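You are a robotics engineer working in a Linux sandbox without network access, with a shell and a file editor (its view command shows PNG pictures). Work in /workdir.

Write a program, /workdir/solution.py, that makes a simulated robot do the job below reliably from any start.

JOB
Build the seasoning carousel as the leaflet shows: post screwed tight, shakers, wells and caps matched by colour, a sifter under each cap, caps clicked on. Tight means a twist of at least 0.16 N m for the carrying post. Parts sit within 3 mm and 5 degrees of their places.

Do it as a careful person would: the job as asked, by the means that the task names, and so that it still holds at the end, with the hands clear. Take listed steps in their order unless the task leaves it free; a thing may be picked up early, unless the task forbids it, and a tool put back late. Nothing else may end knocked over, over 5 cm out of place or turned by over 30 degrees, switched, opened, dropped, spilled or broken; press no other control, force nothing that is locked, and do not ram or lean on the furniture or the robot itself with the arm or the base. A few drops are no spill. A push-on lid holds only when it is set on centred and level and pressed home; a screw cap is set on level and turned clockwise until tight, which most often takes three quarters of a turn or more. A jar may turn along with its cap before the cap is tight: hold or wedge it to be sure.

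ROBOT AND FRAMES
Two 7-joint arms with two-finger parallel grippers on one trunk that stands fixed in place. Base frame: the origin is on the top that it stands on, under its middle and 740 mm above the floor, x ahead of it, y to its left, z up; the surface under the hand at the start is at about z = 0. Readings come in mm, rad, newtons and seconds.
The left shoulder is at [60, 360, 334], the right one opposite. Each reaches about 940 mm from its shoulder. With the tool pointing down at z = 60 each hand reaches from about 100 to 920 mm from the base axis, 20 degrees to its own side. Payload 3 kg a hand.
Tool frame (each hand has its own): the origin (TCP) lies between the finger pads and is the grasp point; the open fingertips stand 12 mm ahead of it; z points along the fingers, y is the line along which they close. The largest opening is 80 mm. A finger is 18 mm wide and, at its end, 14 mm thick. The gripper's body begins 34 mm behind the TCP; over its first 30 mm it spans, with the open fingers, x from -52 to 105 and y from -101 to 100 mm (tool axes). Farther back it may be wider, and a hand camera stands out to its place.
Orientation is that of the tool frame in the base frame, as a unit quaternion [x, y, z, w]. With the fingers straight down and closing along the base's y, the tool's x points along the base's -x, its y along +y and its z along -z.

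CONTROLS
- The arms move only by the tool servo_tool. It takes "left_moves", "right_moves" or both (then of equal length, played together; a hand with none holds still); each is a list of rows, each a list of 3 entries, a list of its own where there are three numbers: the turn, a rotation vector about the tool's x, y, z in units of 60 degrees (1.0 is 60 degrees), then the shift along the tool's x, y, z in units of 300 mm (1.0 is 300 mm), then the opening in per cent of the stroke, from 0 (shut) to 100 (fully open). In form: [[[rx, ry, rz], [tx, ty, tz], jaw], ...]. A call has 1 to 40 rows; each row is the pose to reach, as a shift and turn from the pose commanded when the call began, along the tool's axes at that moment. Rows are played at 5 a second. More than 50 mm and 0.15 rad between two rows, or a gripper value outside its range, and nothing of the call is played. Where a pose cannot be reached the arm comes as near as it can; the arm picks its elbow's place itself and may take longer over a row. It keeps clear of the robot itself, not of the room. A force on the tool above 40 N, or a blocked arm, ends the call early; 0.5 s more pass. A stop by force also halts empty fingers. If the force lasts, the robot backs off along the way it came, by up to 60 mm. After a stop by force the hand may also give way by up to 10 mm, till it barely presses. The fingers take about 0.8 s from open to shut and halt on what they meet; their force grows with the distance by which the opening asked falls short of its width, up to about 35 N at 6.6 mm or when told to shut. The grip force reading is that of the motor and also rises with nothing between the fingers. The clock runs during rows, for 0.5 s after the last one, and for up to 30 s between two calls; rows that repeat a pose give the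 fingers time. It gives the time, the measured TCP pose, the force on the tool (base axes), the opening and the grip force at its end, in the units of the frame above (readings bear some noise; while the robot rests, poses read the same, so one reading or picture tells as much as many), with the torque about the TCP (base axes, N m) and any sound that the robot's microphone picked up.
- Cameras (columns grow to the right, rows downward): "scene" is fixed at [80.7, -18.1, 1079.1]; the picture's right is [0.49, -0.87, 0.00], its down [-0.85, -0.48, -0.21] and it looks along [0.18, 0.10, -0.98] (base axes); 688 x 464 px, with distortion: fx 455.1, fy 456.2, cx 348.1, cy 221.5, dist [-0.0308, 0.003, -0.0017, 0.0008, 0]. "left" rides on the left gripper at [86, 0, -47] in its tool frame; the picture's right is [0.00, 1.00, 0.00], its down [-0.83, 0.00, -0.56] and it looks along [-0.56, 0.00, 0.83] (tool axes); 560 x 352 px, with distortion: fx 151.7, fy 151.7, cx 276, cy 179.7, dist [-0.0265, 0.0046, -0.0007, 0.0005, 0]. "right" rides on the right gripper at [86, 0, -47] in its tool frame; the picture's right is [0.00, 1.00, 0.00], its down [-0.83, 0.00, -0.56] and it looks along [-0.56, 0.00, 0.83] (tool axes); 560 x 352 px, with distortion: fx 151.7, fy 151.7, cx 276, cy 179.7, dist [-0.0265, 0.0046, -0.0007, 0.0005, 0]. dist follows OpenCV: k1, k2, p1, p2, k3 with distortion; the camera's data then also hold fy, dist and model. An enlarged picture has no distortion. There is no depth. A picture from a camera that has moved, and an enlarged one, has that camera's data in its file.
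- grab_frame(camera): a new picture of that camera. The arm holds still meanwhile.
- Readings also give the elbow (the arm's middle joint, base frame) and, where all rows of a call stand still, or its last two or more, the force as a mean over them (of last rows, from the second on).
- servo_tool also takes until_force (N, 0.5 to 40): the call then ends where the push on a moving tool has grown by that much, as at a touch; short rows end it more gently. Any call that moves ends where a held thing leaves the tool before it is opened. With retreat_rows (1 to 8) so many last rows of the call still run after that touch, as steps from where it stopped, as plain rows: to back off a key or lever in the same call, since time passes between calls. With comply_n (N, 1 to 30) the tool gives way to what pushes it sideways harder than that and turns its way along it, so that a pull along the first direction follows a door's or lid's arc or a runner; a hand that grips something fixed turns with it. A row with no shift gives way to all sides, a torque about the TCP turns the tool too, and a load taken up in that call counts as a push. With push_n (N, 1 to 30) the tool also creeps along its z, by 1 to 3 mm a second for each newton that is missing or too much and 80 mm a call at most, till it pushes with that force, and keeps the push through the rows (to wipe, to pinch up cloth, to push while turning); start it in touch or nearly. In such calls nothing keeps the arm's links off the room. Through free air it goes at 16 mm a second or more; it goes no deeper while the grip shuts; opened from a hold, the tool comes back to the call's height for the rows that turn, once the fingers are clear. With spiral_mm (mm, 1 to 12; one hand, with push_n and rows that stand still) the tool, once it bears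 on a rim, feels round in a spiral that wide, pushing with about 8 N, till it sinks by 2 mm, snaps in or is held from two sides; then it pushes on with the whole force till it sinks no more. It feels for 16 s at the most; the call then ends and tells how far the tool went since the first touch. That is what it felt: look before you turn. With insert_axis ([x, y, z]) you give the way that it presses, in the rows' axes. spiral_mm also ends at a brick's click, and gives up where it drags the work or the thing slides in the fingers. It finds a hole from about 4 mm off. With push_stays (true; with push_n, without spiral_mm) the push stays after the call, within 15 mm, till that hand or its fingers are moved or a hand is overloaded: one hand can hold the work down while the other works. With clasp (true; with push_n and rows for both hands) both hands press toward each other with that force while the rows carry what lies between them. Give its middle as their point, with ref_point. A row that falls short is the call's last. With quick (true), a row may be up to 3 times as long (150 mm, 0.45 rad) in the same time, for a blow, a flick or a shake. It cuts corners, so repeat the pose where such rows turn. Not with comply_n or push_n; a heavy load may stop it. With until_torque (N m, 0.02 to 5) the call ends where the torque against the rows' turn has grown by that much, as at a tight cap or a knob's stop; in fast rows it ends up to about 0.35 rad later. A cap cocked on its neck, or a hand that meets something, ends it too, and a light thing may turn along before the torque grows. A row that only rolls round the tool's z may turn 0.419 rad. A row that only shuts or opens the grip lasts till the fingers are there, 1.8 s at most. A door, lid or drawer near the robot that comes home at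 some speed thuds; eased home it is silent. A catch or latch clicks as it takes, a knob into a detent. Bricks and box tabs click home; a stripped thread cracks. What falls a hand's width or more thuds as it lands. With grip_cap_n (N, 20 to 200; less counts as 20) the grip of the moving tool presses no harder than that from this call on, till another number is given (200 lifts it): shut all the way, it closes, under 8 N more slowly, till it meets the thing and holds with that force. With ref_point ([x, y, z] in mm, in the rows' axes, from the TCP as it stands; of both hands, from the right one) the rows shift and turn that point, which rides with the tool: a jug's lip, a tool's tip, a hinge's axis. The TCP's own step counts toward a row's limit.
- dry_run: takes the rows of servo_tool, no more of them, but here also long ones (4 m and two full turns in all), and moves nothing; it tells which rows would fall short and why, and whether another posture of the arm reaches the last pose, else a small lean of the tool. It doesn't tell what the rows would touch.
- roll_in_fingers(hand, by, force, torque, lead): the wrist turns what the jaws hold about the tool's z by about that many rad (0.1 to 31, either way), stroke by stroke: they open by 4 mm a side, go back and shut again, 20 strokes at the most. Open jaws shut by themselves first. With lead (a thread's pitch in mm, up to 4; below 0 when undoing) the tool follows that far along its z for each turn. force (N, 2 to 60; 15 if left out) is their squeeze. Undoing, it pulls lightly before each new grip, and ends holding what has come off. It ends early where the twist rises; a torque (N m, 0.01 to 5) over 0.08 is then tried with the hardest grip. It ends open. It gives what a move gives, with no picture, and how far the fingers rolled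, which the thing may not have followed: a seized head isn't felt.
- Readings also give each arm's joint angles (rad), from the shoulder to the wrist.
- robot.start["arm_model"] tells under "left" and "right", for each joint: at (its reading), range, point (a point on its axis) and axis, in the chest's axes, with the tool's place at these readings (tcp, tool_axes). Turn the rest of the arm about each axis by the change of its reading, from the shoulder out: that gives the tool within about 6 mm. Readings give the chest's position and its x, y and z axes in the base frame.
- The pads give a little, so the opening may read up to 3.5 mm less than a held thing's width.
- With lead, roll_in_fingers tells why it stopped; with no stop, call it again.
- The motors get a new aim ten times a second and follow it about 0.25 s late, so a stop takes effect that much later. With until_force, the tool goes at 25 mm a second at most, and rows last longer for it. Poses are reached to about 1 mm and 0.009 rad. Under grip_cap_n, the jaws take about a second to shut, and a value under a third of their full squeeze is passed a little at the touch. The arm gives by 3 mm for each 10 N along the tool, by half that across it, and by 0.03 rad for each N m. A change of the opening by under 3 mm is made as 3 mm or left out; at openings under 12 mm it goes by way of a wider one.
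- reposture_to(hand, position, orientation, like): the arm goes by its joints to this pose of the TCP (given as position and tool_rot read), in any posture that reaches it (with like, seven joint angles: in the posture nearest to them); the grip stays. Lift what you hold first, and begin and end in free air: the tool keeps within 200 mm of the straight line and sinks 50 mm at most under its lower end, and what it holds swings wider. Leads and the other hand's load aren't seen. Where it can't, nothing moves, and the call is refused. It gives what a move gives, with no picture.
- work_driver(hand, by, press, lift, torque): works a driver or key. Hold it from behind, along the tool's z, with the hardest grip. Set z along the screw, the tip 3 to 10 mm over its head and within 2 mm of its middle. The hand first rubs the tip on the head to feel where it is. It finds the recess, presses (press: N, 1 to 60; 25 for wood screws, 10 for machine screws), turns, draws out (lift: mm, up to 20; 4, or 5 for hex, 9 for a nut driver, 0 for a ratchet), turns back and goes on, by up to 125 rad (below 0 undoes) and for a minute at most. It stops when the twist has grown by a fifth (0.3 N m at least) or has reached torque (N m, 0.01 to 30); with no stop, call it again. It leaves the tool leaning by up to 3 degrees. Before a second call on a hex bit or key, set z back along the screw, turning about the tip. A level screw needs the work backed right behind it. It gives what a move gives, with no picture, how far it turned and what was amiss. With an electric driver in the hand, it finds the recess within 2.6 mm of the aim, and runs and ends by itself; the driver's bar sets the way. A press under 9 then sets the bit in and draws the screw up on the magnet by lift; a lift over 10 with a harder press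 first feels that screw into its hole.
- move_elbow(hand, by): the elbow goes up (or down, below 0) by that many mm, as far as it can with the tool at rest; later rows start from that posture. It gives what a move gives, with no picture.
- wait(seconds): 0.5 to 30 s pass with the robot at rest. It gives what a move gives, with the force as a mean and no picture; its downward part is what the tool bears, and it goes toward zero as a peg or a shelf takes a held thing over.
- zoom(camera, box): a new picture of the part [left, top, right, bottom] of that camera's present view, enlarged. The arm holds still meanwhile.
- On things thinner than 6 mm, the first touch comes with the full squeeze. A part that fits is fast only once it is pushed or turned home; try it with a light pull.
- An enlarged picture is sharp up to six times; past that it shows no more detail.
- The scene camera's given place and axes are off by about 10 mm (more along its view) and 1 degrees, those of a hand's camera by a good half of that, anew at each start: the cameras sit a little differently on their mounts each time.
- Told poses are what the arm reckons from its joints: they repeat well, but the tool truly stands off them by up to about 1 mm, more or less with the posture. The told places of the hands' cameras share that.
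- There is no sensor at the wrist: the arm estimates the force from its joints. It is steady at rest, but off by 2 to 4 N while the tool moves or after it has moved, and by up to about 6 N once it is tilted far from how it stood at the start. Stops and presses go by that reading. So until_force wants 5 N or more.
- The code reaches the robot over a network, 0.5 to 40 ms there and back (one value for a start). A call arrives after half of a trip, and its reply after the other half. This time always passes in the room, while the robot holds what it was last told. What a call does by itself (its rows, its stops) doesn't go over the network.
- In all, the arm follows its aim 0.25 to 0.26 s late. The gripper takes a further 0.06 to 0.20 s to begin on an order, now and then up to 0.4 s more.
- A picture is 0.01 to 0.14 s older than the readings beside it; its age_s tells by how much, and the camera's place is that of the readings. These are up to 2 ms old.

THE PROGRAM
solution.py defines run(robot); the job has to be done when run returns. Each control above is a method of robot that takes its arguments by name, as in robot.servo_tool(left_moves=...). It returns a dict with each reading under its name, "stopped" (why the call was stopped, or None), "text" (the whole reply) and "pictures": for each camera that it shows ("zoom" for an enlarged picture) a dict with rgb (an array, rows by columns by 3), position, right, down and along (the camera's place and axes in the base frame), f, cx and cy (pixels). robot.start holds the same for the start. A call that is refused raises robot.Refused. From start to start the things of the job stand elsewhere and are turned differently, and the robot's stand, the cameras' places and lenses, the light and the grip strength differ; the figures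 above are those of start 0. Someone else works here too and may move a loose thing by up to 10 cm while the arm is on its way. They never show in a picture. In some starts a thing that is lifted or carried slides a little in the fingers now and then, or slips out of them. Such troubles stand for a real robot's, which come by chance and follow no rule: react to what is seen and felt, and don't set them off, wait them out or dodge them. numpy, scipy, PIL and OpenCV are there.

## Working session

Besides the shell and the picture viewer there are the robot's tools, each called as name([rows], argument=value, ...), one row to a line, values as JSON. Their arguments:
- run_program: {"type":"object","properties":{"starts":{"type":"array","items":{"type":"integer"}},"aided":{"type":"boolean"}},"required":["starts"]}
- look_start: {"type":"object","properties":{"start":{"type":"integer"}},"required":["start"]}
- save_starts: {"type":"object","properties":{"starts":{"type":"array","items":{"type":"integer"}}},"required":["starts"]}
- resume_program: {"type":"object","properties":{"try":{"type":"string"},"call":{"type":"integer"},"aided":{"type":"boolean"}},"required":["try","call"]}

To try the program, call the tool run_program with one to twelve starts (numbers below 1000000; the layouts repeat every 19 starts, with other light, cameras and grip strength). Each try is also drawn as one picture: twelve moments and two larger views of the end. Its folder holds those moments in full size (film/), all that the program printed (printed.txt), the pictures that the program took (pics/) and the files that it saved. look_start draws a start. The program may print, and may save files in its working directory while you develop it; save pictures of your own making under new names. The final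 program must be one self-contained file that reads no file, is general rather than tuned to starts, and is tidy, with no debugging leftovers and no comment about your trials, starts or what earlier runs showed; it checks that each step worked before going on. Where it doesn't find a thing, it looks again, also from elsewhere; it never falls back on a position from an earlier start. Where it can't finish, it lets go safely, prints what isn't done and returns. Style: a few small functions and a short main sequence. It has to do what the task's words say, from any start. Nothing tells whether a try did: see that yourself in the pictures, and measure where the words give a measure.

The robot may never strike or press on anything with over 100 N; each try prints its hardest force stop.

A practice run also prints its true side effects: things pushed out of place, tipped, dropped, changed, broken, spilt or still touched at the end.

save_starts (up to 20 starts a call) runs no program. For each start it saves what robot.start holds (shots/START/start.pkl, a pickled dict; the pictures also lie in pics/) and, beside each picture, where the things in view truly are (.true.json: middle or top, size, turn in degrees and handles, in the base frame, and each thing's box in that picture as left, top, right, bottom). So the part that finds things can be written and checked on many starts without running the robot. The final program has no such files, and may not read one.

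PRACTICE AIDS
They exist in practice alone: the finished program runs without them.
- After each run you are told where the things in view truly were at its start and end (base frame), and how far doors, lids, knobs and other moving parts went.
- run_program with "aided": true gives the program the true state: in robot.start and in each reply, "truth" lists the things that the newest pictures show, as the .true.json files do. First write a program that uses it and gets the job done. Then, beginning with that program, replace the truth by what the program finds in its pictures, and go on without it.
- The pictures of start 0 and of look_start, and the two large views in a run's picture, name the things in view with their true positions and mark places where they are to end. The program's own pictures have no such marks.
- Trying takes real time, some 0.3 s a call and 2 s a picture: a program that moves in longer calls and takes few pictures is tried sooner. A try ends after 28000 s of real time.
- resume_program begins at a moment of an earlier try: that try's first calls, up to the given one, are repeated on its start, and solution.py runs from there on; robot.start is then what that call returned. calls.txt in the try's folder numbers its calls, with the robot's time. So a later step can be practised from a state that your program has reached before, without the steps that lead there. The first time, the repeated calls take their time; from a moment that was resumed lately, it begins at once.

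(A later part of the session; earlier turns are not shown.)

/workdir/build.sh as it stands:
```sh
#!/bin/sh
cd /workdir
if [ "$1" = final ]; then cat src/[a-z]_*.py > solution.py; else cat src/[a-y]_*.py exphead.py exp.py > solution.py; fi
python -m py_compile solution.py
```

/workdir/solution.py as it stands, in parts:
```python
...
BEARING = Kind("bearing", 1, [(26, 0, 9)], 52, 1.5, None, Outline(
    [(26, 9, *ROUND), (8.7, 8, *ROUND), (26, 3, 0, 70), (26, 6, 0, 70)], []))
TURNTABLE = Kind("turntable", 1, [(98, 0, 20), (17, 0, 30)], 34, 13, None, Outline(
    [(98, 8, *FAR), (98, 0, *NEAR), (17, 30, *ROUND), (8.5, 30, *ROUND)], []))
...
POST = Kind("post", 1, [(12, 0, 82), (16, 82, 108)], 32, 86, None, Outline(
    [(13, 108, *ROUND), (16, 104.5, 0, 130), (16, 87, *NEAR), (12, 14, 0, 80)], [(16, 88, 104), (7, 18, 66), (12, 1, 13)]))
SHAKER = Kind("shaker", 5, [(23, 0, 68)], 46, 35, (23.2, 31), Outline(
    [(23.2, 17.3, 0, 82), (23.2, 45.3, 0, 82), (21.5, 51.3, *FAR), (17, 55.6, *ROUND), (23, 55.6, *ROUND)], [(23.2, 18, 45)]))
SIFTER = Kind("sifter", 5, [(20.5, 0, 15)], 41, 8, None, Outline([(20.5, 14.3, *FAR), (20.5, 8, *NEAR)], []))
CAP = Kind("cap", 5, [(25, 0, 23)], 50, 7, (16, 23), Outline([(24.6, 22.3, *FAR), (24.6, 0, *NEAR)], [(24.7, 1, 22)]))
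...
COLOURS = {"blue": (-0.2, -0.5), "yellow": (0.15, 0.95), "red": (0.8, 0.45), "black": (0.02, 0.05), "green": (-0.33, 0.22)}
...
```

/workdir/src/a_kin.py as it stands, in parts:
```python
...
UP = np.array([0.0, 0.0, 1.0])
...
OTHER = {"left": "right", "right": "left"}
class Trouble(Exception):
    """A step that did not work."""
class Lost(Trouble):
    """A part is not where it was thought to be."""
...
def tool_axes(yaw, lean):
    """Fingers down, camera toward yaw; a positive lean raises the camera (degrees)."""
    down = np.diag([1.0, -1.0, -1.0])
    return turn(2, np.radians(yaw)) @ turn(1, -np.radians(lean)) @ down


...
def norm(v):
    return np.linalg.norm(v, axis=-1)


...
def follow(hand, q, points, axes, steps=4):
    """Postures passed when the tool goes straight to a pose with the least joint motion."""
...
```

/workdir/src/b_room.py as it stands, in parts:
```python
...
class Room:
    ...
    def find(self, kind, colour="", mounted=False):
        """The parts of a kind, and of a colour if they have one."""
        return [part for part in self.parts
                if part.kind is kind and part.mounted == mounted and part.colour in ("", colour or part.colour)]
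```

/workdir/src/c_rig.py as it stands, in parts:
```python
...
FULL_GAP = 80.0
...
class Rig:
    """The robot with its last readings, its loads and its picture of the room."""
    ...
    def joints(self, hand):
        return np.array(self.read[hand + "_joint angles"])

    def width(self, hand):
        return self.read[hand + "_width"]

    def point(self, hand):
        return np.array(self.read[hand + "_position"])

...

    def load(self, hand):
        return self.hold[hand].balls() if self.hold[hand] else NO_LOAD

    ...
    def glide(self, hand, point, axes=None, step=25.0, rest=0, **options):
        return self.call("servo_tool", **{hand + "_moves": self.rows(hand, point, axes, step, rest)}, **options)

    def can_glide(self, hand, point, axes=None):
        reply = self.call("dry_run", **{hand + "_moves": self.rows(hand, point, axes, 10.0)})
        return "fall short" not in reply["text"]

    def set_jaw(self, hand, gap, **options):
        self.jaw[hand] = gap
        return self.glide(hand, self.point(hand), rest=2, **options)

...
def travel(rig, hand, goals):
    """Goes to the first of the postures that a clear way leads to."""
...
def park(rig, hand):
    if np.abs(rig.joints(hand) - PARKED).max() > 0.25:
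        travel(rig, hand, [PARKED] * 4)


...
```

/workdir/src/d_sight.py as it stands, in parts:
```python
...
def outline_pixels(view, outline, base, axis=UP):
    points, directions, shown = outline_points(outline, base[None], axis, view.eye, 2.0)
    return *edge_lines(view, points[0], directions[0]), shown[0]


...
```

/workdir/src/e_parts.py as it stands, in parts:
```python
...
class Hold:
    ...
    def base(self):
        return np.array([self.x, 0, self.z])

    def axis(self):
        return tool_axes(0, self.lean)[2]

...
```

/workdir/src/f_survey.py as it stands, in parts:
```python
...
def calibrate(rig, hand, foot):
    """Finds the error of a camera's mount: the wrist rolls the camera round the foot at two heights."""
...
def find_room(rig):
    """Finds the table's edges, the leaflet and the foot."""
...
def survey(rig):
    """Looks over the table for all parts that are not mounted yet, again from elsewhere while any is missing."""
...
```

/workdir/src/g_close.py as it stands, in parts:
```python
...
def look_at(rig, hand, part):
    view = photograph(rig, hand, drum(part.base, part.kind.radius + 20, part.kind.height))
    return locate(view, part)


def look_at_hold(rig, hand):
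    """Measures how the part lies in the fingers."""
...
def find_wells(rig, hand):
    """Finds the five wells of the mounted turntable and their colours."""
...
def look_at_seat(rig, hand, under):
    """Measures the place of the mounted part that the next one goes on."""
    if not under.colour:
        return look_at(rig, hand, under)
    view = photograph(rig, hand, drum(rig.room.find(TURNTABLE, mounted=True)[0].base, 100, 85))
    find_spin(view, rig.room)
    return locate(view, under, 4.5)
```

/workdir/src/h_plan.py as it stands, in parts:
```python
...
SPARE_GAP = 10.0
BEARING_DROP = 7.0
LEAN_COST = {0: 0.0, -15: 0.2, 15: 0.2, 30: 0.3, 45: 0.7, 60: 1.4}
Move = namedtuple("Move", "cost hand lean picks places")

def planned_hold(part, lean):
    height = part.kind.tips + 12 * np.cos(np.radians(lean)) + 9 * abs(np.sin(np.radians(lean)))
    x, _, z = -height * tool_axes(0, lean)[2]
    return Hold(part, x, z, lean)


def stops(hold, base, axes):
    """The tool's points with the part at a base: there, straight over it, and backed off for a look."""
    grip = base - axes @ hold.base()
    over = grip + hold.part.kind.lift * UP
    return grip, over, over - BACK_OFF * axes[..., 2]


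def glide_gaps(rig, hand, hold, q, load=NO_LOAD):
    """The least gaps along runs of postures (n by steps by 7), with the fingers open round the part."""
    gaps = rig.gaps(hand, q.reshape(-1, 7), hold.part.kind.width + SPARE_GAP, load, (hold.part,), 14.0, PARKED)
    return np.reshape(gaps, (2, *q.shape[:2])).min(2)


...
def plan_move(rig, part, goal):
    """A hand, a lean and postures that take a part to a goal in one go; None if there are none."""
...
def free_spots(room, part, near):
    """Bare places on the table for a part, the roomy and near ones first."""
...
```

```bash
cd /workdir && sed -i 's/Move = namedtuple("Move", "cost hand lean picks places")/Move = namedtuple("Move", "cost hand lean pick place")/' src/h_plan.py && python - <<'E'
p='src/c_rig.py'; s=open(p).read()
i=s.index('    def can_glide'); j=s.index('    def set_jaw')
s=s[:i]+s[j:]
s=s.replace('''    def load(self, hand):''','''    def yaw(self, hand):
        across = self.axes(hand)[:, 1]
        return np.degrees(np.arctan2(across[0], -across[1]))

    def load(self, hand):''')
open(p,'w').write(s)
E
cat > src/i_hands.py <<'E'


# ---------------------------------------------------------------- handling

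TOUCH = 7.0


def move_freely(rig, hand, point, axes=None, step=20.0, **options):
    """A glide that is to meet nothing."""
    reply = rig.glide(hand, point, axes, step, **options)
    if reply["stopped"]:
        raise Trouble(f"the {hand} hand was stopped: {reply['stopped']}")
    if norm(rig.point(hand) - point) > 4:
        raise Trouble(f"the {hand} hand fell short")


def way_in(rig, hand, hold, base):
    """The tool's axes and stops for a base, if the hand can glide there from where it is."""
    axes = tool_axes(rig.yaw(hand), hold.lean)
    grip, over, back = stops(hold, base, axes)
    above = follow(hand, rig.joints(hand)[None], over, axes, 4)
    q = np.concatenate([above, follow(hand, above[:, -1], grip, axes, 3)], 1)
    arm, parts = glide_gaps(rig, hand, hold, q)
    if arm[0] < -4 or parts[0] < 0:
        raise Trouble(f"no clear way in for the {hold.part}")
    return axes, grip, over, back


def check_held(rig, hand):
    part = rig.hold[hand].part
    if not -5 < rig.width(hand) - part.kind.width < 2.5:
        raise Lost(f"the {part} is not held")


def pick(rig, part, move):
    hand, hold = move.hand, planned_hold(part, move.lean)
    park(rig, OTHER[hand])
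    travel(rig, hand, [move.pick] * 2)
    look_at(rig, hand, part)
    axes, _, over, _ = way_in(rig, hand, hold, part.base)
    rig.jaw[hand] = part.kind.width + SPARE_GAP
    move_freely(rig, hand, over, axes)
    look_at(rig, hand, part)
    axes, grip, over, back = way_in(rig, hand, hold, part.base)
    move_freely(rig, hand, over, axes)
    move_freely(rig, hand, grip, axes, 5.0, until_force=TOUCH + 2)
    rig.set_jaw(hand, 0)
    rig.hold[hand] = hold
    rig.room.parts.remove(part)
    check_held(rig, hand)
    move_freely(rig, hand, over, axes, 10.0)
    move_freely(rig, hand, back, axes)
    check_held(rig, hand)


def lower(rig, hand, base):
    """Takes the held part down to a base till it touches; tells how far it has stayed above."""
    rig.hold[hand] = hold = look_at_hold(rig, hand)[0]
    axes, grip, over, _ = way_in(rig, hand, hold, base)
    move_freely(rig, hand, over, axes)
    move_freely(rig, hand, grip + (hold.part.kind.depth + 5) * UP, axes, 5.0, until_force=TOUCH)
    move_freely(rig, hand, grip + (hold.part.kind.depth + 3) * UP, axes)
    rig.glide(hand, grip - 4 * UP * (hold.part.kind is not BEARING or base[2] == 0), axes, 2.0, until_force=TOUCH)
    check_held(rig, hand)
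    return rig.point(hand)[2] - grip[2]


def let_go(rig, hand):
    """Opens the fingers and backs away; the part is taken to stay where it was held."""
    hold, axes = rig.hold[hand], rig.axes(hand)
    hold.part.base = rig.point(hand) + axes @ hold.base()
    _, over, back = stops(hold, hold.part.base, axes)
    rig.set_jaw(hand, hold.part.kind.width + SPARE_GAP)
    rig.hold[hand] = None
    rig.room.parts.append(hold.part)
    move_freely(rig, hand, over, axes, 8.0)
    rig.jaw[hand] = FULL_GAP
    move_freely(rig, hand, back, axes)


def feel_in(rig, hand, force):
    """Feels for the seat in a small spiral and pushes the part in."""
    down = (-rig.axes(hand)[2]).tolist()
    return rig.glide(hand, rig.point(hand), rest=2, push_n=force, spiral_mm=3, insert_axis=down)


def screw_tight(rig, hand):
    for _ in range(4):
        reply = rig.call("roll_in_fingers", hand=hand, by=31, force=20, torque=0.3, lead=1.25)
        if "twist" in reply["text"]:
            break


def click_on(rig, hand):
    rig.glide(hand, rig.point(hand) - 14 * UP, None, 1.5, until_force=30)


def seat_of(room, kind, colour):
    under = room.find(kind.under, colour, mounted=True)[0]
    return under, under.base + (kind.rise + BEARING_DROP * (kind is BEARING)) * UP


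def mount(rig, part, colour, move):
    """Picks a part up and puts it in its seat."""
    hand, kind = move.hand, part.kind
    pick(rig, part, move)
    travel(rig, hand, [move.place] * 2)
    under = seat_of(rig.room, kind, colour)[0]
    if kind is not TURNTABLE:
        look_at_seat(rig, hand, under)
    short = lower(rig, hand, seat_of(rig.room, kind, colour)[1])
    if short > kind.depth - 4 and kind is not POST:
        feel_in(rig, hand, 8)
    if kind is POST:
        screw_tight(rig, hand)
    if kind is CAP:
        click_on(rig, hand)
    let_go(rig, hand)
    part.base, part.colour, part.mounted = under.base + kind.rise * UP, colour, True
    look_at(rig, hand, part)
    if kind is TURNTABLE:
        find_wells(rig, hand)


def shift(rig, part, spot, move):
    """Sets a part down at a spot on the table."""
    pick(rig, part, move)
    travel(rig, move.hand, [move.place] * 2)
    lower(rig, move.hand, spot)
    let_go(rig, move.hand)
    part.base = spot
    look_at(rig, move.hand, part)


def set_aside(rig, part, near):
    for spot in free_spots(rig.room, part, near):
        move = plan_move(rig, part, spot)
        if move:
            return shift(rig, part, spot, move)
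    raise Trouble(f"the {part} is out of reach")


def fit_part(rig, kind, colour):
    room = rig.room
    seat = seat_of(room, kind, colour)[1]
    if kind is TURNTABLE:
        for part in [part for part in room.parts if not part.mounted and part.kind is not TURNTABLE]:
            if norm((part.base - seat)[:2]) < kind.radius + part.kind.radius + 12:
                set_aside(rig, part, part.base)
    part = min(room.find(kind, colour), key=lambda part: norm(part.base - seat))
    move = plan_move(rig, part, seat)
    if not move:
        set_aside(rig, part, (part.base + seat) / 2 * [1, 1, 0])
        move = plan_move(rig, part, seat)
    mount(rig, part, colour, move)


STEPS = [(BEARING, ""), (TURNTABLE, ""), (POST, "")] + list(itertools.product((SHAKER, SIFTER, CAP), COLOURS))
E
cat > exphead.py <<'E'


import pickle, time, traceback, os
np.set_printoptions(precision=2, suppress=True, linewidth=200)
LOG = open('log.txt', 'w'); STATE = dict(calls=0, n=0, t=0.0); os.makedirs('ov', exist_ok=True)
def note(*a):
    print('%4d %5.0f' % (STATE['calls'], STATE['t']), *a, file=LOG, flush=True)
def extra(r):
    return ' | '.join(l for l in r['text'].split('\n') if l and not l.startswith(('left_', 'right_', 'time_s', 'chest')))
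def overlay(view, things, tag):
    im = (255 * (view.picture['rgb'][..., ::-1] / 255.) ** 0.6).astype(np.uint8)
    for t in things:
        p, n, s = outline_pixels(view, *t)
        for u in p[s][::2]:
            if np.abs(u).max() < 3000: cv2.circle(im, (int(u[0] * 16), int(u[1] * 16)), 8, (255, 0, 255), -1, cv2.LINE_AA, 4)
    STATE['n'] += 1; name = '%03d_%s' % (STATE['n'], tag.replace(' ', '_'))
    cv2.putText(im, name, (4, 14), 0, .5, (0, 255, 255)); cv2.imwrite('ov/%s.jpg' % name, im)
    pickle.dump((view.picture, view.eye, view.axes, things), open('ov/%s.pkl' % name, 'wb'))
    return STATE['n']
_call = Rig.call
def call(self, control, **a):
    STATE['calls'] += 1
    try: r = _call(self, control, **a)
    except Trouble as e:
        note('REFUSED', e); raise
    STATE['t'] = r.get('time_s', STATE['t'])
    opts = {k: v for k, v in a.items() if not k.endswith('_moves') and k != 'hand'}
    h = a.get('hand') or ('left' if 'left_moves' in a else 'right')
    if control in ('roll_in_fingers',) or r['stopped'] or (control == 'servo_tool' and (extra(r) or 'push_n' in opts or 'until_torque' in opts)) or (control == 'reposture_to' and 'sound' in r['text']):
        note('   ', control, h, opts if control != 'reposture_to' else '', self.point(h), 'F', np.array(r[h + '_ft_force']), 'T', np.array(r[h + '_ft_torque']), 'w', self.width(h), extra(r)[:400])
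    return r
Rig.call = call
def spy(name, after):
    f = globals()[name]
    def g(*a, **k):
        t = time.time()
        try: r = f(*a, **k)
        except Trouble as e:
            note('!!', name, e); raise
        after(r, time.time() - t, *a, **k); return r
    globals()[name] = g
_locate = locate
def locate(view, part, *a, **k):
    was = part.base.copy()
    try: r = _locate(view, part, *a, **k)
    except Trouble as e:
        note('!! locate', part, was, e, '#%d' % overlay(view, [(part.kind.outline, was, UP)], 'LOST ' + str(part))); raise
    note('  locate', part, r[0], 'moved', r[0] - was, 'q %.2f' % r[1], '#%d' % overlay(view, [(part.kind.outline, r[0], UP)], str(part))); return r
_photo = photograph
def photograph(*a):
    STATE['view'] = _photo(*a); return STATE['view']
def _hold(r, t, rig, hand, *a):
    h, h0 = r[0], rig.hold[hand]
    n = overlay(STATE['view'], [(h.part.kind.outline, rig.point(hand) + rig.axes(hand) @ h.base(), rig.axes(hand) @ h.axis())], 'hold ' + str(h.part))
    note('  hold', h.part, 'dx,dz,dlean', np.array([h.x - h0.x, h.z - h0.z, h.lean - h0.lean]), 'w', rig.width(hand), 'q %.2f' % r[1], '#%d' % n)
spy('look_at_hold', _hold)
spy('plan_move', lambda r, t, rig, part, goal: note('PLAN', part, part.base, '->', goal, r and (r.hand, r.lean, round(r.cost, 1)), '%.1fs' % t))
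spy('lower', lambda r, t, rig, hand, *a: note('  lower short %.1f' % r, rig.point(hand)))
spy('find_spin', lambda r, t, *a: note('  spin %.1f' % np.degrees(r)))
spy('calibrate', lambda r, t, rig, hand, foot: note('CAL', hand, rig.mount[hand][:3], np.degrees(rig.mount[hand][3:]), foot.base))
spy('survey', lambda r, t, rig, *a: note('SURVEY', rig.room.right, rig.room.left, np.array(rig.room.leaflet), [(str(p), *p.base[:2].round().astype(int).tolist()) for p in rig.room.parts if not p.mounted], '%.0fs' % t))
def keep_state(rig, name):
    parts = [(p.kind.name, p.base, p.colour, p.mounted) for p in rig.room.parts]
    pickle.dump(dict(parts=parts, room=(rig.room.right, rig.room.left, rig.room.leaflet), mount=rig.mount, calls=STATE['calls']), open(name + '.pkl', 'wb'))
E
cat > exp.py <<'E'
def run(robot):
    rig = Rig(robot)
    try:
        find_room(rig)
        for hand in ('right', 'left'): calibrate(rig, hand, rig.room.parts[0])
        survey(rig)
        for k, (kind, colour) in enumerate(STEPS[:3]):
            keep_state(rig, 'state%02d' % k); note('STEP', k, kind.name, colour)
            fit_part(rig, kind, colour)
        keep_state(rig, 'state%02d' % (k + 1))
    except Exception:
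        note(traceback.format_exc()); print('failed')
E
./build.sh
```

```text
(no output)
```

run_program(starts=[1])

```text
start 1: the program ran to its end; ended at 156 s after 106 calls; force stops 0; side effects: none; picture: runs/014_start1/film.png
truly, at the start (base frame, mm): thrust bearing middle [301.0, -636.0, 5.0], turned -70.0 degrees; turntable middle [380.0, -425.0, 15.0], turned -70.0 degrees; salt shaker middle [406.0, 31.0, 34.0], turned -76.0 degrees; sifter middle [300.0, -86.0, 8.0], turned -66.0 degrees; sugar shaker middle [361.0, 238.0, 34.0], turned -125.0 degrees; sifter middle [178.0, -30.0, 8.0], turned -106.0 degrees; chilli shaker middle [402.0, -73.0, 34.0], turned -110.0 degrees; sifter middle [133.0, 64.0, 8.0], turned -81.0 degrees; pepper shaker middle [286.0, 82.0, 34.0], turned -97.0 degrees; sifter middle [287.0, 151.0, 8.0], turned -94.0 degrees; cumin shaker middle [328.0, 8.0, 34.0], turned -117.0 degrees; sifter middle [152.0, 190.0, 8.0], turned -68.0 degrees; carrying post middle [372.0, -633.0, 54.0], turned -79.0 degrees; shaker cap middle [157.0, -567.0, 11.0], turned -90.0 degrees; shaker cap middle [181.0, -323.0, 11.0], turned -111.0 degrees; shaker cap middle [211.0, -417.0, 11.0], turned -114.0 degrees
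truly, at the end (base frame, mm): thrust bearing middle [301.0, -636.0, 5.0], turned -70.0 degrees; turntable middle [380.0, -425.0, 15.0], turned -70.0 degrees; salt shaker middle [406.0, 31.0, 34.0], turned -76.0 degrees; sifter middle [300.0, -86.0, 8.0], turned -66.0 degrees; sugar shaker middle [361.0, 238.0, 34.0], turned -125.0 degrees; sifter middle [178.0, -30.0, 8.0], turned -106.0 degrees; chilli shaker middle [402.0, -73.0, 34.0], turned -110.0 degrees; sifter middle [133.0, 64.0, 8.0], turned -81.0 degrees; pepper shaker middle [286.0, 82.0, 34.0], turned -97.0 degrees; sifter middle [287.0, 151.0, 8.0], turned -94.0 degrees; cumin shaker middle [328.0, 8.0, 34.0], turned -117.0 degrees; sifter middle [152.0, 190.0, 8.0], turned -68.0 degrees; carrying post middle [372.0, -633.0, 54.0], turned -79.0 degrees; shaker cap middle [157.0, -567.0, 11.0], turned -90.0 degrees; shaker cap middle [181.0, -323.0, 11.0], turned -111.0 degrees; shaker cap middle [211.0, -417.0, 11.0], turned -114.0 degrees
failed
```

```bash
cd /workdir && cut -c1-520 runs/014_start1/log.txt
```

```text
  46    62 CAL right [-3.16  5.23 -0.09] [-0.3   0.3   0.09] [ 299.68 -210.24    0.  ]
  86   117 CAL left [-3.15  4.96 13.73] [ 0.26 -0.09 -0.02] [ 300.64 -208.86    0.  ]
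 102   137 SURVEY -808.0 416.0 [ 521.01 -399.63   78.  ] [('turntable', 380, -425), ('yellow cap', 181, -324), ('red cap', 212, -417), ('bearing', 301, -638), ('blue cap', 158, -568), ('black cap', 132, -644), ('sifter', 299, -86), ('sifter', 176, -31), ('sifter', 151, 190), ('sifter', 132, 64), ('sifter', 285, 152), ('green cap', 113, -462), ('black shaker', 285, 82), ('red shaker', 401, -73), ('blue shaker', 407, 31), ('green shaker', 327, 9), ('post', 372, -635), ('yellow shaker', 358, 238)] 23s
 102   137 STEP 0 bearing 
 102   137 PLAN bearing [ 301. -638.    0.] -> [ 300.64 -208.86   23.  ] ('right', 30, np.float64(1.8)) 4.8s
 106   156 Traceback (most recent call last):
  File "solution.py", line 1334, in run
    fit_part(rig, kind, colour)
    ~~~~~~~~^^^^^^^^^^^^^^^^^^^
  File "solution.py", line 1258, in fit_part
    mount(rig, part, colour, move)
    ~~~~~^^^^^^^^^^^^^^^^^^^^^^^^^
  File "solution.py", line 1209, in mount
    pick(rig, part, move)
    ~~~~^^^^^^^^^^^^^^^^^
  File "solution.py", line 1142, in pick
    look_at(rig, hand, part)
    ~~~~~~~^^^^^^^^^^^^^^^^^
  File "solution.py", line 935, in look_at
    return locate(view, part)
  File "solution.py", line 1309, in locate
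    note('  locate', part, r[0], 'moved', r[0] - was, 'q %.2f' % r[1], '#%d' % overlay(view, [(part.kind.outline, r[0], UP)], str(part))); return r
                                                                               ~~~~~~~^^^^^^^^^^^^^^^^^^^^^^^^^^^^^^^^^^^^^^^^^^^^^^^^^^
  File "solution.py", line 1279, in overlay
    pickle.dump((view.picture, view.eye, view.axes, things), open('ov/%s.pkl' % name, 'wb'))
    ~~~~~~~~~~~^^^^^^^^^^^^^^^^^^^^^^^^^^^^^^^^^^^^^^^^^^^^^^^^^^^^^^^^^^^^^^^^^^^^^^^^^^^^^
_pickle.PicklingError: Can't pickle <class '<run_path>.Outline'>: import of module '<run_path>' failed
```

```bash
cd /workdir && ls && wc -l src/*.py exp.py exphead.py && cat build.sh && cat src/a_kin.py src/b_room.py
```

```text
__pycache__
build.sh
dev.py
devlib.py
exp.py
exphead.py
kin0.py
mont.py
pics
runs
shots
solution.py
src
start0
tmp
  157 src/a_kin.py
  104 src/b_room.py
  197 src/c_rig.py
  169 src/d_sight.py
  110 src/e_parts.py
  178 src/f_survey.py
   90 src/g_close.py
   98 src/h_plan.py
  158 src/i_hands.py
   12 exp.py
   64 exphead.py
 1337 total
#!/bin/sh
cd /workdir
if [ "$1" = final ]; then cat src/[a-z]_*.py > solution.py; else cat src/[a-y]_*.py exphead.py exp.py > solution.py; fi
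python -m py_compile solution.py
import itertools
from collections import namedtuple
from dataclasses import dataclass, field

import cv2
import numpy as np
from scipy import ndimage
from scipy.optimize import least_squares, linear_sum_assignment
from scipy.spatial.transform import Rotation

# Lengths are in mm; angles are in rad unless they are called degrees.

UP = np.array([0.0, 0.0, 1.0])
HANDS = ("left", "right")
OTHER = {"left": "right", "right": "left"}


class Trouble(Exception):
    """A step that did not work."""


class Lost(Trouble):
    """A part is not where it was thought to be."""


def turn(axis, angle):
    """Rotation matrices about the x, y or z axis (0, 1, 2)."""
    angle = np.asarray(angle, float)
    i, j = (axis + 1) % 3, (axis + 2) % 3
    m = np.zeros(angle.shape + (3, 3))
    m[..., axis, axis] = 1
    m[..., i, i] = m[..., j, j] = np.cos(angle)
    m[..., j, i] = np.sin(angle)
    m[..., i, j] = -np.sin(angle)
    return m


def tool_axes(yaw, lean):
    """Fingers down, camera toward yaw; a positive lean raises the camera (degrees)."""
    down = np.diag([1.0, -1.0, -1.0])
    return turn(2, np.radians(yaw)) @ turn(1, -np.radians(lean)) @ down


def wrap(angle):
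    return (angle + np.pi) % (2 * np.pi) - np.pi


def norm(v):
    return np.linalg.norm(v, axis=-1)


def heading(angle):
    """Level unit vectors at angles from the base's x."""
    return np.stack([np.cos(angle), np.sin(angle), np.zeros_like(angle)], -1)


def grid(*ranges):
    """All combinations of the values, one to a row."""
    return np.stack(np.meshgrid(*ranges, indexing="ij"), -1).reshape(-1, len(ranges)).astype(float)


def around(point, reach, step):
    """A level grid of points round a point."""
    offsets = np.arange(-reach, reach + step / 2, step)
    return point + grid(offsets, offsets, [0])


# ---------------------------------------------------------------- kinematics

QUARTER = np.pi / 2
LINKS = [(0, 334, 0), (0, 0, -QUARTER), (0, 316, QUARTER), (82.5, 0, QUARTER),
         (-82.5, 384, -QUARTER), (0, 0, QUARTER), (88, 0, QUARTER)]
TOOL_LENGTH, TOOL_TWIST = 207.0, 0.75 * np.pi
JOINT_SIGN = np.array([1, 1, 1, -1, 1, -1, 1])
JOINT_ZERO = np.array([0, 0, 0, 0, 0, np.pi, np.pi / 4])
JOINT_LOW = np.array([-2.862, -1.727, -2.862, 0.105, -2.862, -0.575, -3.647])
JOINT_HIGH = np.array([2.862, 1.727, 2.862, 3.036, 2.862, 3.124, 2.076])
ARM_FOOT = np.array([60.0, -360.0, 0.0])
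MIRROR = {"right": np.array([1.0, 1.0, 1.0]), "left": np.array([1.0, -1.0, 1.0])}


def link_frames(hand, q):
    """Origins and axes of the foot, the seven links and the tool, for postures q (n by 7)."""
    angles = q * JOINT_SIGN + JOINT_ZERO
    p = np.tile(ARM_FOOT, (len(q), 1))
    r = np.tile(np.eye(3), (len(q), 1, 1))
    origins, axes = [p], [r]
    for k, (across, along, twist) in enumerate(LINKS):
        r = r @ turn(0, twist)
        p = p + r @ np.array([across, 0, along])
        r = r @ turn(2, angles[:, k])
        origins.append(p)
        axes.append(r)
    origins.append(p + TOOL_LENGTH * r[:, :, 2])
    axes.append(r @ turn(2, TOOL_TWIST) * MIRROR[hand])
    return np.stack(origins, 1) * MIRROR[hand], np.stack(axes, 1) * MIRROR[hand][:, None]


def tool_pose(hand, q):
    origins, axes = link_frames(hand, np.atleast_2d(q))
    shape = np.shape(q)[:-1]
    return origins[:, -1].reshape(shape + (3,)), axes[:, -1].reshape(shape + (3, 3))


def joint_room(q):
    return np.minimum(q - JOINT_LOW, JOINT_HIGH - q).min(-1)


def postures(hand, points, axes, samples=48):
    """Postures that reach the tool poses, and for each the index of its pose."""
    m = MIRROR[hand]
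    index = np.repeat(np.arange(len(points)), samples)
    last = np.tile(np.linspace(JOINT_LOW[6], JOINT_HIGH[6], samples + 2)[1:-1], len(points))
    r7 = (m[:, None] * axes * m)[index] @ turn(2, -TOOL_TWIST)
    r6 = r7 @ turn(2, -last - JOINT_ZERO[6]) @ turn(0, -QUARTER)
    wrist = (points * m)[index] - TOOL_LENGTH * r7[:, :, 2] - LINKS[6][0] * r6[:, :, 0]
    back = ARM_FOOT + LINKS[0][1] * UP - wrist
    upper, fore = complex(-LINKS[3][0], -LINKS[2][1]), complex(*LINKS[4][:2])
    back6 = np.einsum("nij,ni->nj", r6, back)
    found = []
    with np.errstate(invalid="ignore"):
        span = (abs(upper) ** 2 + abs(fore) ** 2 - norm(back) ** 2) / (2 * abs(upper * fore))
        a4 = np.arccos(span) + np.angle(upper) - np.angle(fore)
        back4 = upper * np.exp(-1j * a4) - fore
        rise = np.arcsin(back4.imag / norm(back6[:, :2]))
        for a6 in np.array([rise, np.pi - rise]) - np.arctan2(back6[:, 1], back6[:, 0]):
            r5 = r6 @ turn(2, -a6) @ turn(0, -QUARTER)
            back5 = np.einsum("nij,ni->nj", r5, back) / back4.real[:, None]
            a5 = np.arctan2(-back5[:, 1], back5[:, 0])
            r3 = r5 @ turn(2, -a5) @ turn(0, QUARTER) @ turn(2, -a4) @ turn(0, -QUARTER)
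            for s in (1, -1):
                found.append(np.stack([
                    np.arctan2(s * r3[:, 1, 2], s * r3[:, 0, 2]), s * np.arccos(r3[:, 2, 2]),
                    np.arctan2(s * r3[:, 2, 1], -s * r3[:, 2, 0]), -wrap(a4), a5,
                    wrap(np.pi - a6 - 1) + 1, last], 1))
        q = np.concatenate(found)
        valid = joint_room(q) > 0
    return q[valid], np.tile(index, 4)[valid]


def follow(hand, q, points, axes, steps=4):
    """Postures passed when the tool goes straight to a pose with the least joint motion."""
    p0, r0 = tool_pose(hand, q)
    swing = Rotation.from_matrix(axes @ r0.swapaxes(-1, -2)).as_rotvec()
    passed = []
    for share in np.arange(1, steps + 1) / steps:
        p, r = p0 + share * (points - p0), Rotation.from_rotvec(share * swing).as_matrix() @ r0
        for _ in range(2):
            origins, frames = link_frames(hand, q)
            spin = frames[:, 1:8, :, 2] * JOINT_SIGN[:, None] * MIRROR[hand][1]
            jacobian = np.concatenate([np.cross(spin, origins[:, 8:] - origins[:, 1:8]) / 300, spin], 2)
            twist = Rotation.from_matrix(r @ frames[:, 8].swapaxes(1, 2)).as_rotvec()
            error = np.concatenate([(p - origins[:, 8]) / 300, twist], 1)
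            gram = jacobian.swapaxes(1, 2) @ jacobian + 1e-3 * np.eye(6)
            q = q + (jacobian @ np.linalg.solve(gram, error[..., None]))[..., 0]
        passed.append(q)
    return np.stack(passed, 1)


# ---------------------------------------------------------------- clearance

def row_of(a, b, count, radius):
    return [(*p, radius) for p in np.linspace(a, b, count)]


def both_sides(balls):
    return balls + [(x, -y, z, r) for x, y, z, r in balls]


# The robot as balls (x, y, z, radius) in the frames of its links; 8 is the tool.
ARM_BALLS = {
    0: row_of((0, 0, 10), (0, 0, 120), 4, 66) + both_sides([(-45, 30, 15, 60), (-100, 30, 25, 60)]) + [(-60, 0, 75, 62)],
    1: row_of((0, 0, -170), (0, 0, -120), 2, 57) + [(0, -35, -60, 57)] + row_of((0, -25, 0), (0, -75, 0), 2, 58),
    2: row_of((0, 0, 25), (0, 0, 75), 2, 58) + [(0, -60, 35, 57)] + row_of((0, -120, 0), (0, -170, 0), 2, 57),
    3: [(0, 0, -95, 57), (35, 25, -50, 55)] + row_of((82, 25, 0), (82, 62, 0), 2, 55),
    4: row_of((0, 0, 25), (0, 0, 62), 2, 55) + [(-45, 50, 25, 55), (-82, 95, 0, 57)],
    5: [(0, 0, -225, 56), (0, 35, -180, 48)] + row_of((0, 70, -135), (0, 88, -50), 3, 36) + [(0, 35, 0, 50), (0, 82, 0, 50)],
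    6: [(0, 0, 5, 50), (45, 5, 0, 46)] + row_of((88, -15, 0), (88, 38, 0), 2, 47),
    8: [(0, 0, -135, 47)] + both_sides([(0, 62, -130, 28)] + row_of((0, 12, -88), (0, 78, -88), 4, 27)
                                      + row_of((0, 11, -60), (0, 80, -60), 4, 24)
                                      + row_of((11, 7, -44), (11, 92, -44), 6, 9)
                                      + row_of((-11, 7, -44), (-11, 92, -44), 6, 9) + [(-46, 10, -53, 8)])
    + [(-40, 0, -70, 20), (90, 0, -69, 23), (55, 0, -86, 14)],
}
BALL_LINK = np.array([k for k, balls in ARM_BALLS.items() for _ in balls])
BALLS = np.array([b for balls in ARM_BALLS.values() for b in balls], float)
MAST = np.array([(-5, 0, 25, -50, 1200), (0, 0, 72, -50, 140)], float)
ROBOT_FEET = [(np.zeros(3), 60)] + [(ARM_FOOT * MIRROR[hand], 66) for hand in HANDS]
LEAFLET_SLOPE, LEAFLET_HEIGHT, LEAFLET_WIDTH = np.radians(62), 285.0, 430.0


def finger_balls(gap):
    half = gap / 2
    return np.array(both_sides([(3, half + 7, 5, 7), (-3, half + 7, 5, 7), (0, half + 8, -6, 9), (0, half + 17, -26, 12)]))


def place_balls(hand, q, extra):
    """Centres, radii and link numbers of the arm's balls and of extra ones that ride with the tool."""
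    balls = np.concatenate([BALLS, extra])
    link = np.concatenate([BALL_LINK, np.full(len(extra), 9)])
    origins, axes = link_frames(hand, q)
    centres = np.concatenate([origins[:, min(k, 8), None] + balls[link == k, :3] @ axes[:, min(k, 8)].swapaxes(1, 2)
                              for k in np.unique(link)], 1)
    return centres, balls[:, 3], link


def ball_gap(a, radii_a, b, radii_b):
    square = (a * a).sum(-1)[..., :, None] + (b * b).sum(-1)[..., None, :] - 2 * a @ b.swapaxes(-1, -2)
    return (np.sqrt(np.maximum(square, 0)) - radii_a[:, None] - radii_b).min((-1, -2))


def cylinder_gap(centres, radii, cylinders):
    """Least gap to upright cylinders (x, y, radius, bottom, top)."""
    gap = np.full(len(centres), 1000.0)
    for x, y, radius, bottom, top in cylinders:
        side = np.hypot(centres[..., 0] - x, centres[..., 1] - y) - radius
        end = np.maximum(bottom - centres[..., 2], centres[..., 2] - top)
        gap = np.minimum(gap, (np.hypot(np.maximum(side, 0), np.maximum(end, 0)) - radii).min(1))
    return gap


def self_gap(centres, radii, link):
    def between(a, b):
        return ball_gap(centres[:, a], radii[a], centres[:, b], radii[b])
    return np.minimum.reduce([between(link <= 2, (link == 5) | (link == 6)), between(link <= 4, link >= 8) - 11,
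                              between(link == 5, (link >= 8) & (radii < 40)) + 25])


@dataclass
class Room:
    """What stands round the robot. What is not seen yet is taken to be near and high."""
    right: float = -430.0
    left: float = 430.0
    front: float = 760.0
    leaflet: tuple = (420.0, -700.0, 700.0)
    clutter: float = 110.0
    parts: list = field(default_factory=list)

    def fixed_gap(self, centres, radii):
        """Gap to the walls, the curtain, the cabinet beside the table, the camera mast and the leaflet."""
        x, y, z = np.moveaxis(centres, -1, 0)
        wall = y - (self.right - 85)
        curtain = np.hypot(np.maximum(y - (self.right - 40), 0), np.maximum(230 - x, 0))
        cabinet = np.hypot(np.maximum(self.left - y, 0), np.maximum(z - 60, 0))
        edge, first, last = self.leaflet
        face = np.maximum(z * np.cos(LEAFLET_SLOPE) - (x - edge) * np.sin(LEAFLET_SLOPE), z - LEAFLET_HEIGHT)
        leaflet = np.hypot(np.maximum(face, 0), np.maximum(np.maximum(first - y, y - last), 0))
        gap = np.minimum.reduce([wall - 20, curtain - 20, cabinet, self.front - x, leaflet - 5, 1000 - z])
        return np.minimum((gap - radii).min(1), cylinder_gap(centres, radii, MAST) - 10)

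    def part_gap(self, centres, radii, skip=()):
        solids = [solid for part in self.parts if part not in skip for solid in part.solids()]
        return cylinder_gap(centres, radii, solids)

    def mounted(self):
        return [part for part in self.parts if part.mounted]

    def find(self, kind, colour="", mounted=False):
        """The parts of a kind, and of a colour if they have one."""
        return [part for part in self.parts
                if part.kind is kind and part.mounted == mounted and part.colour in ("", colour or part.colour)]
```

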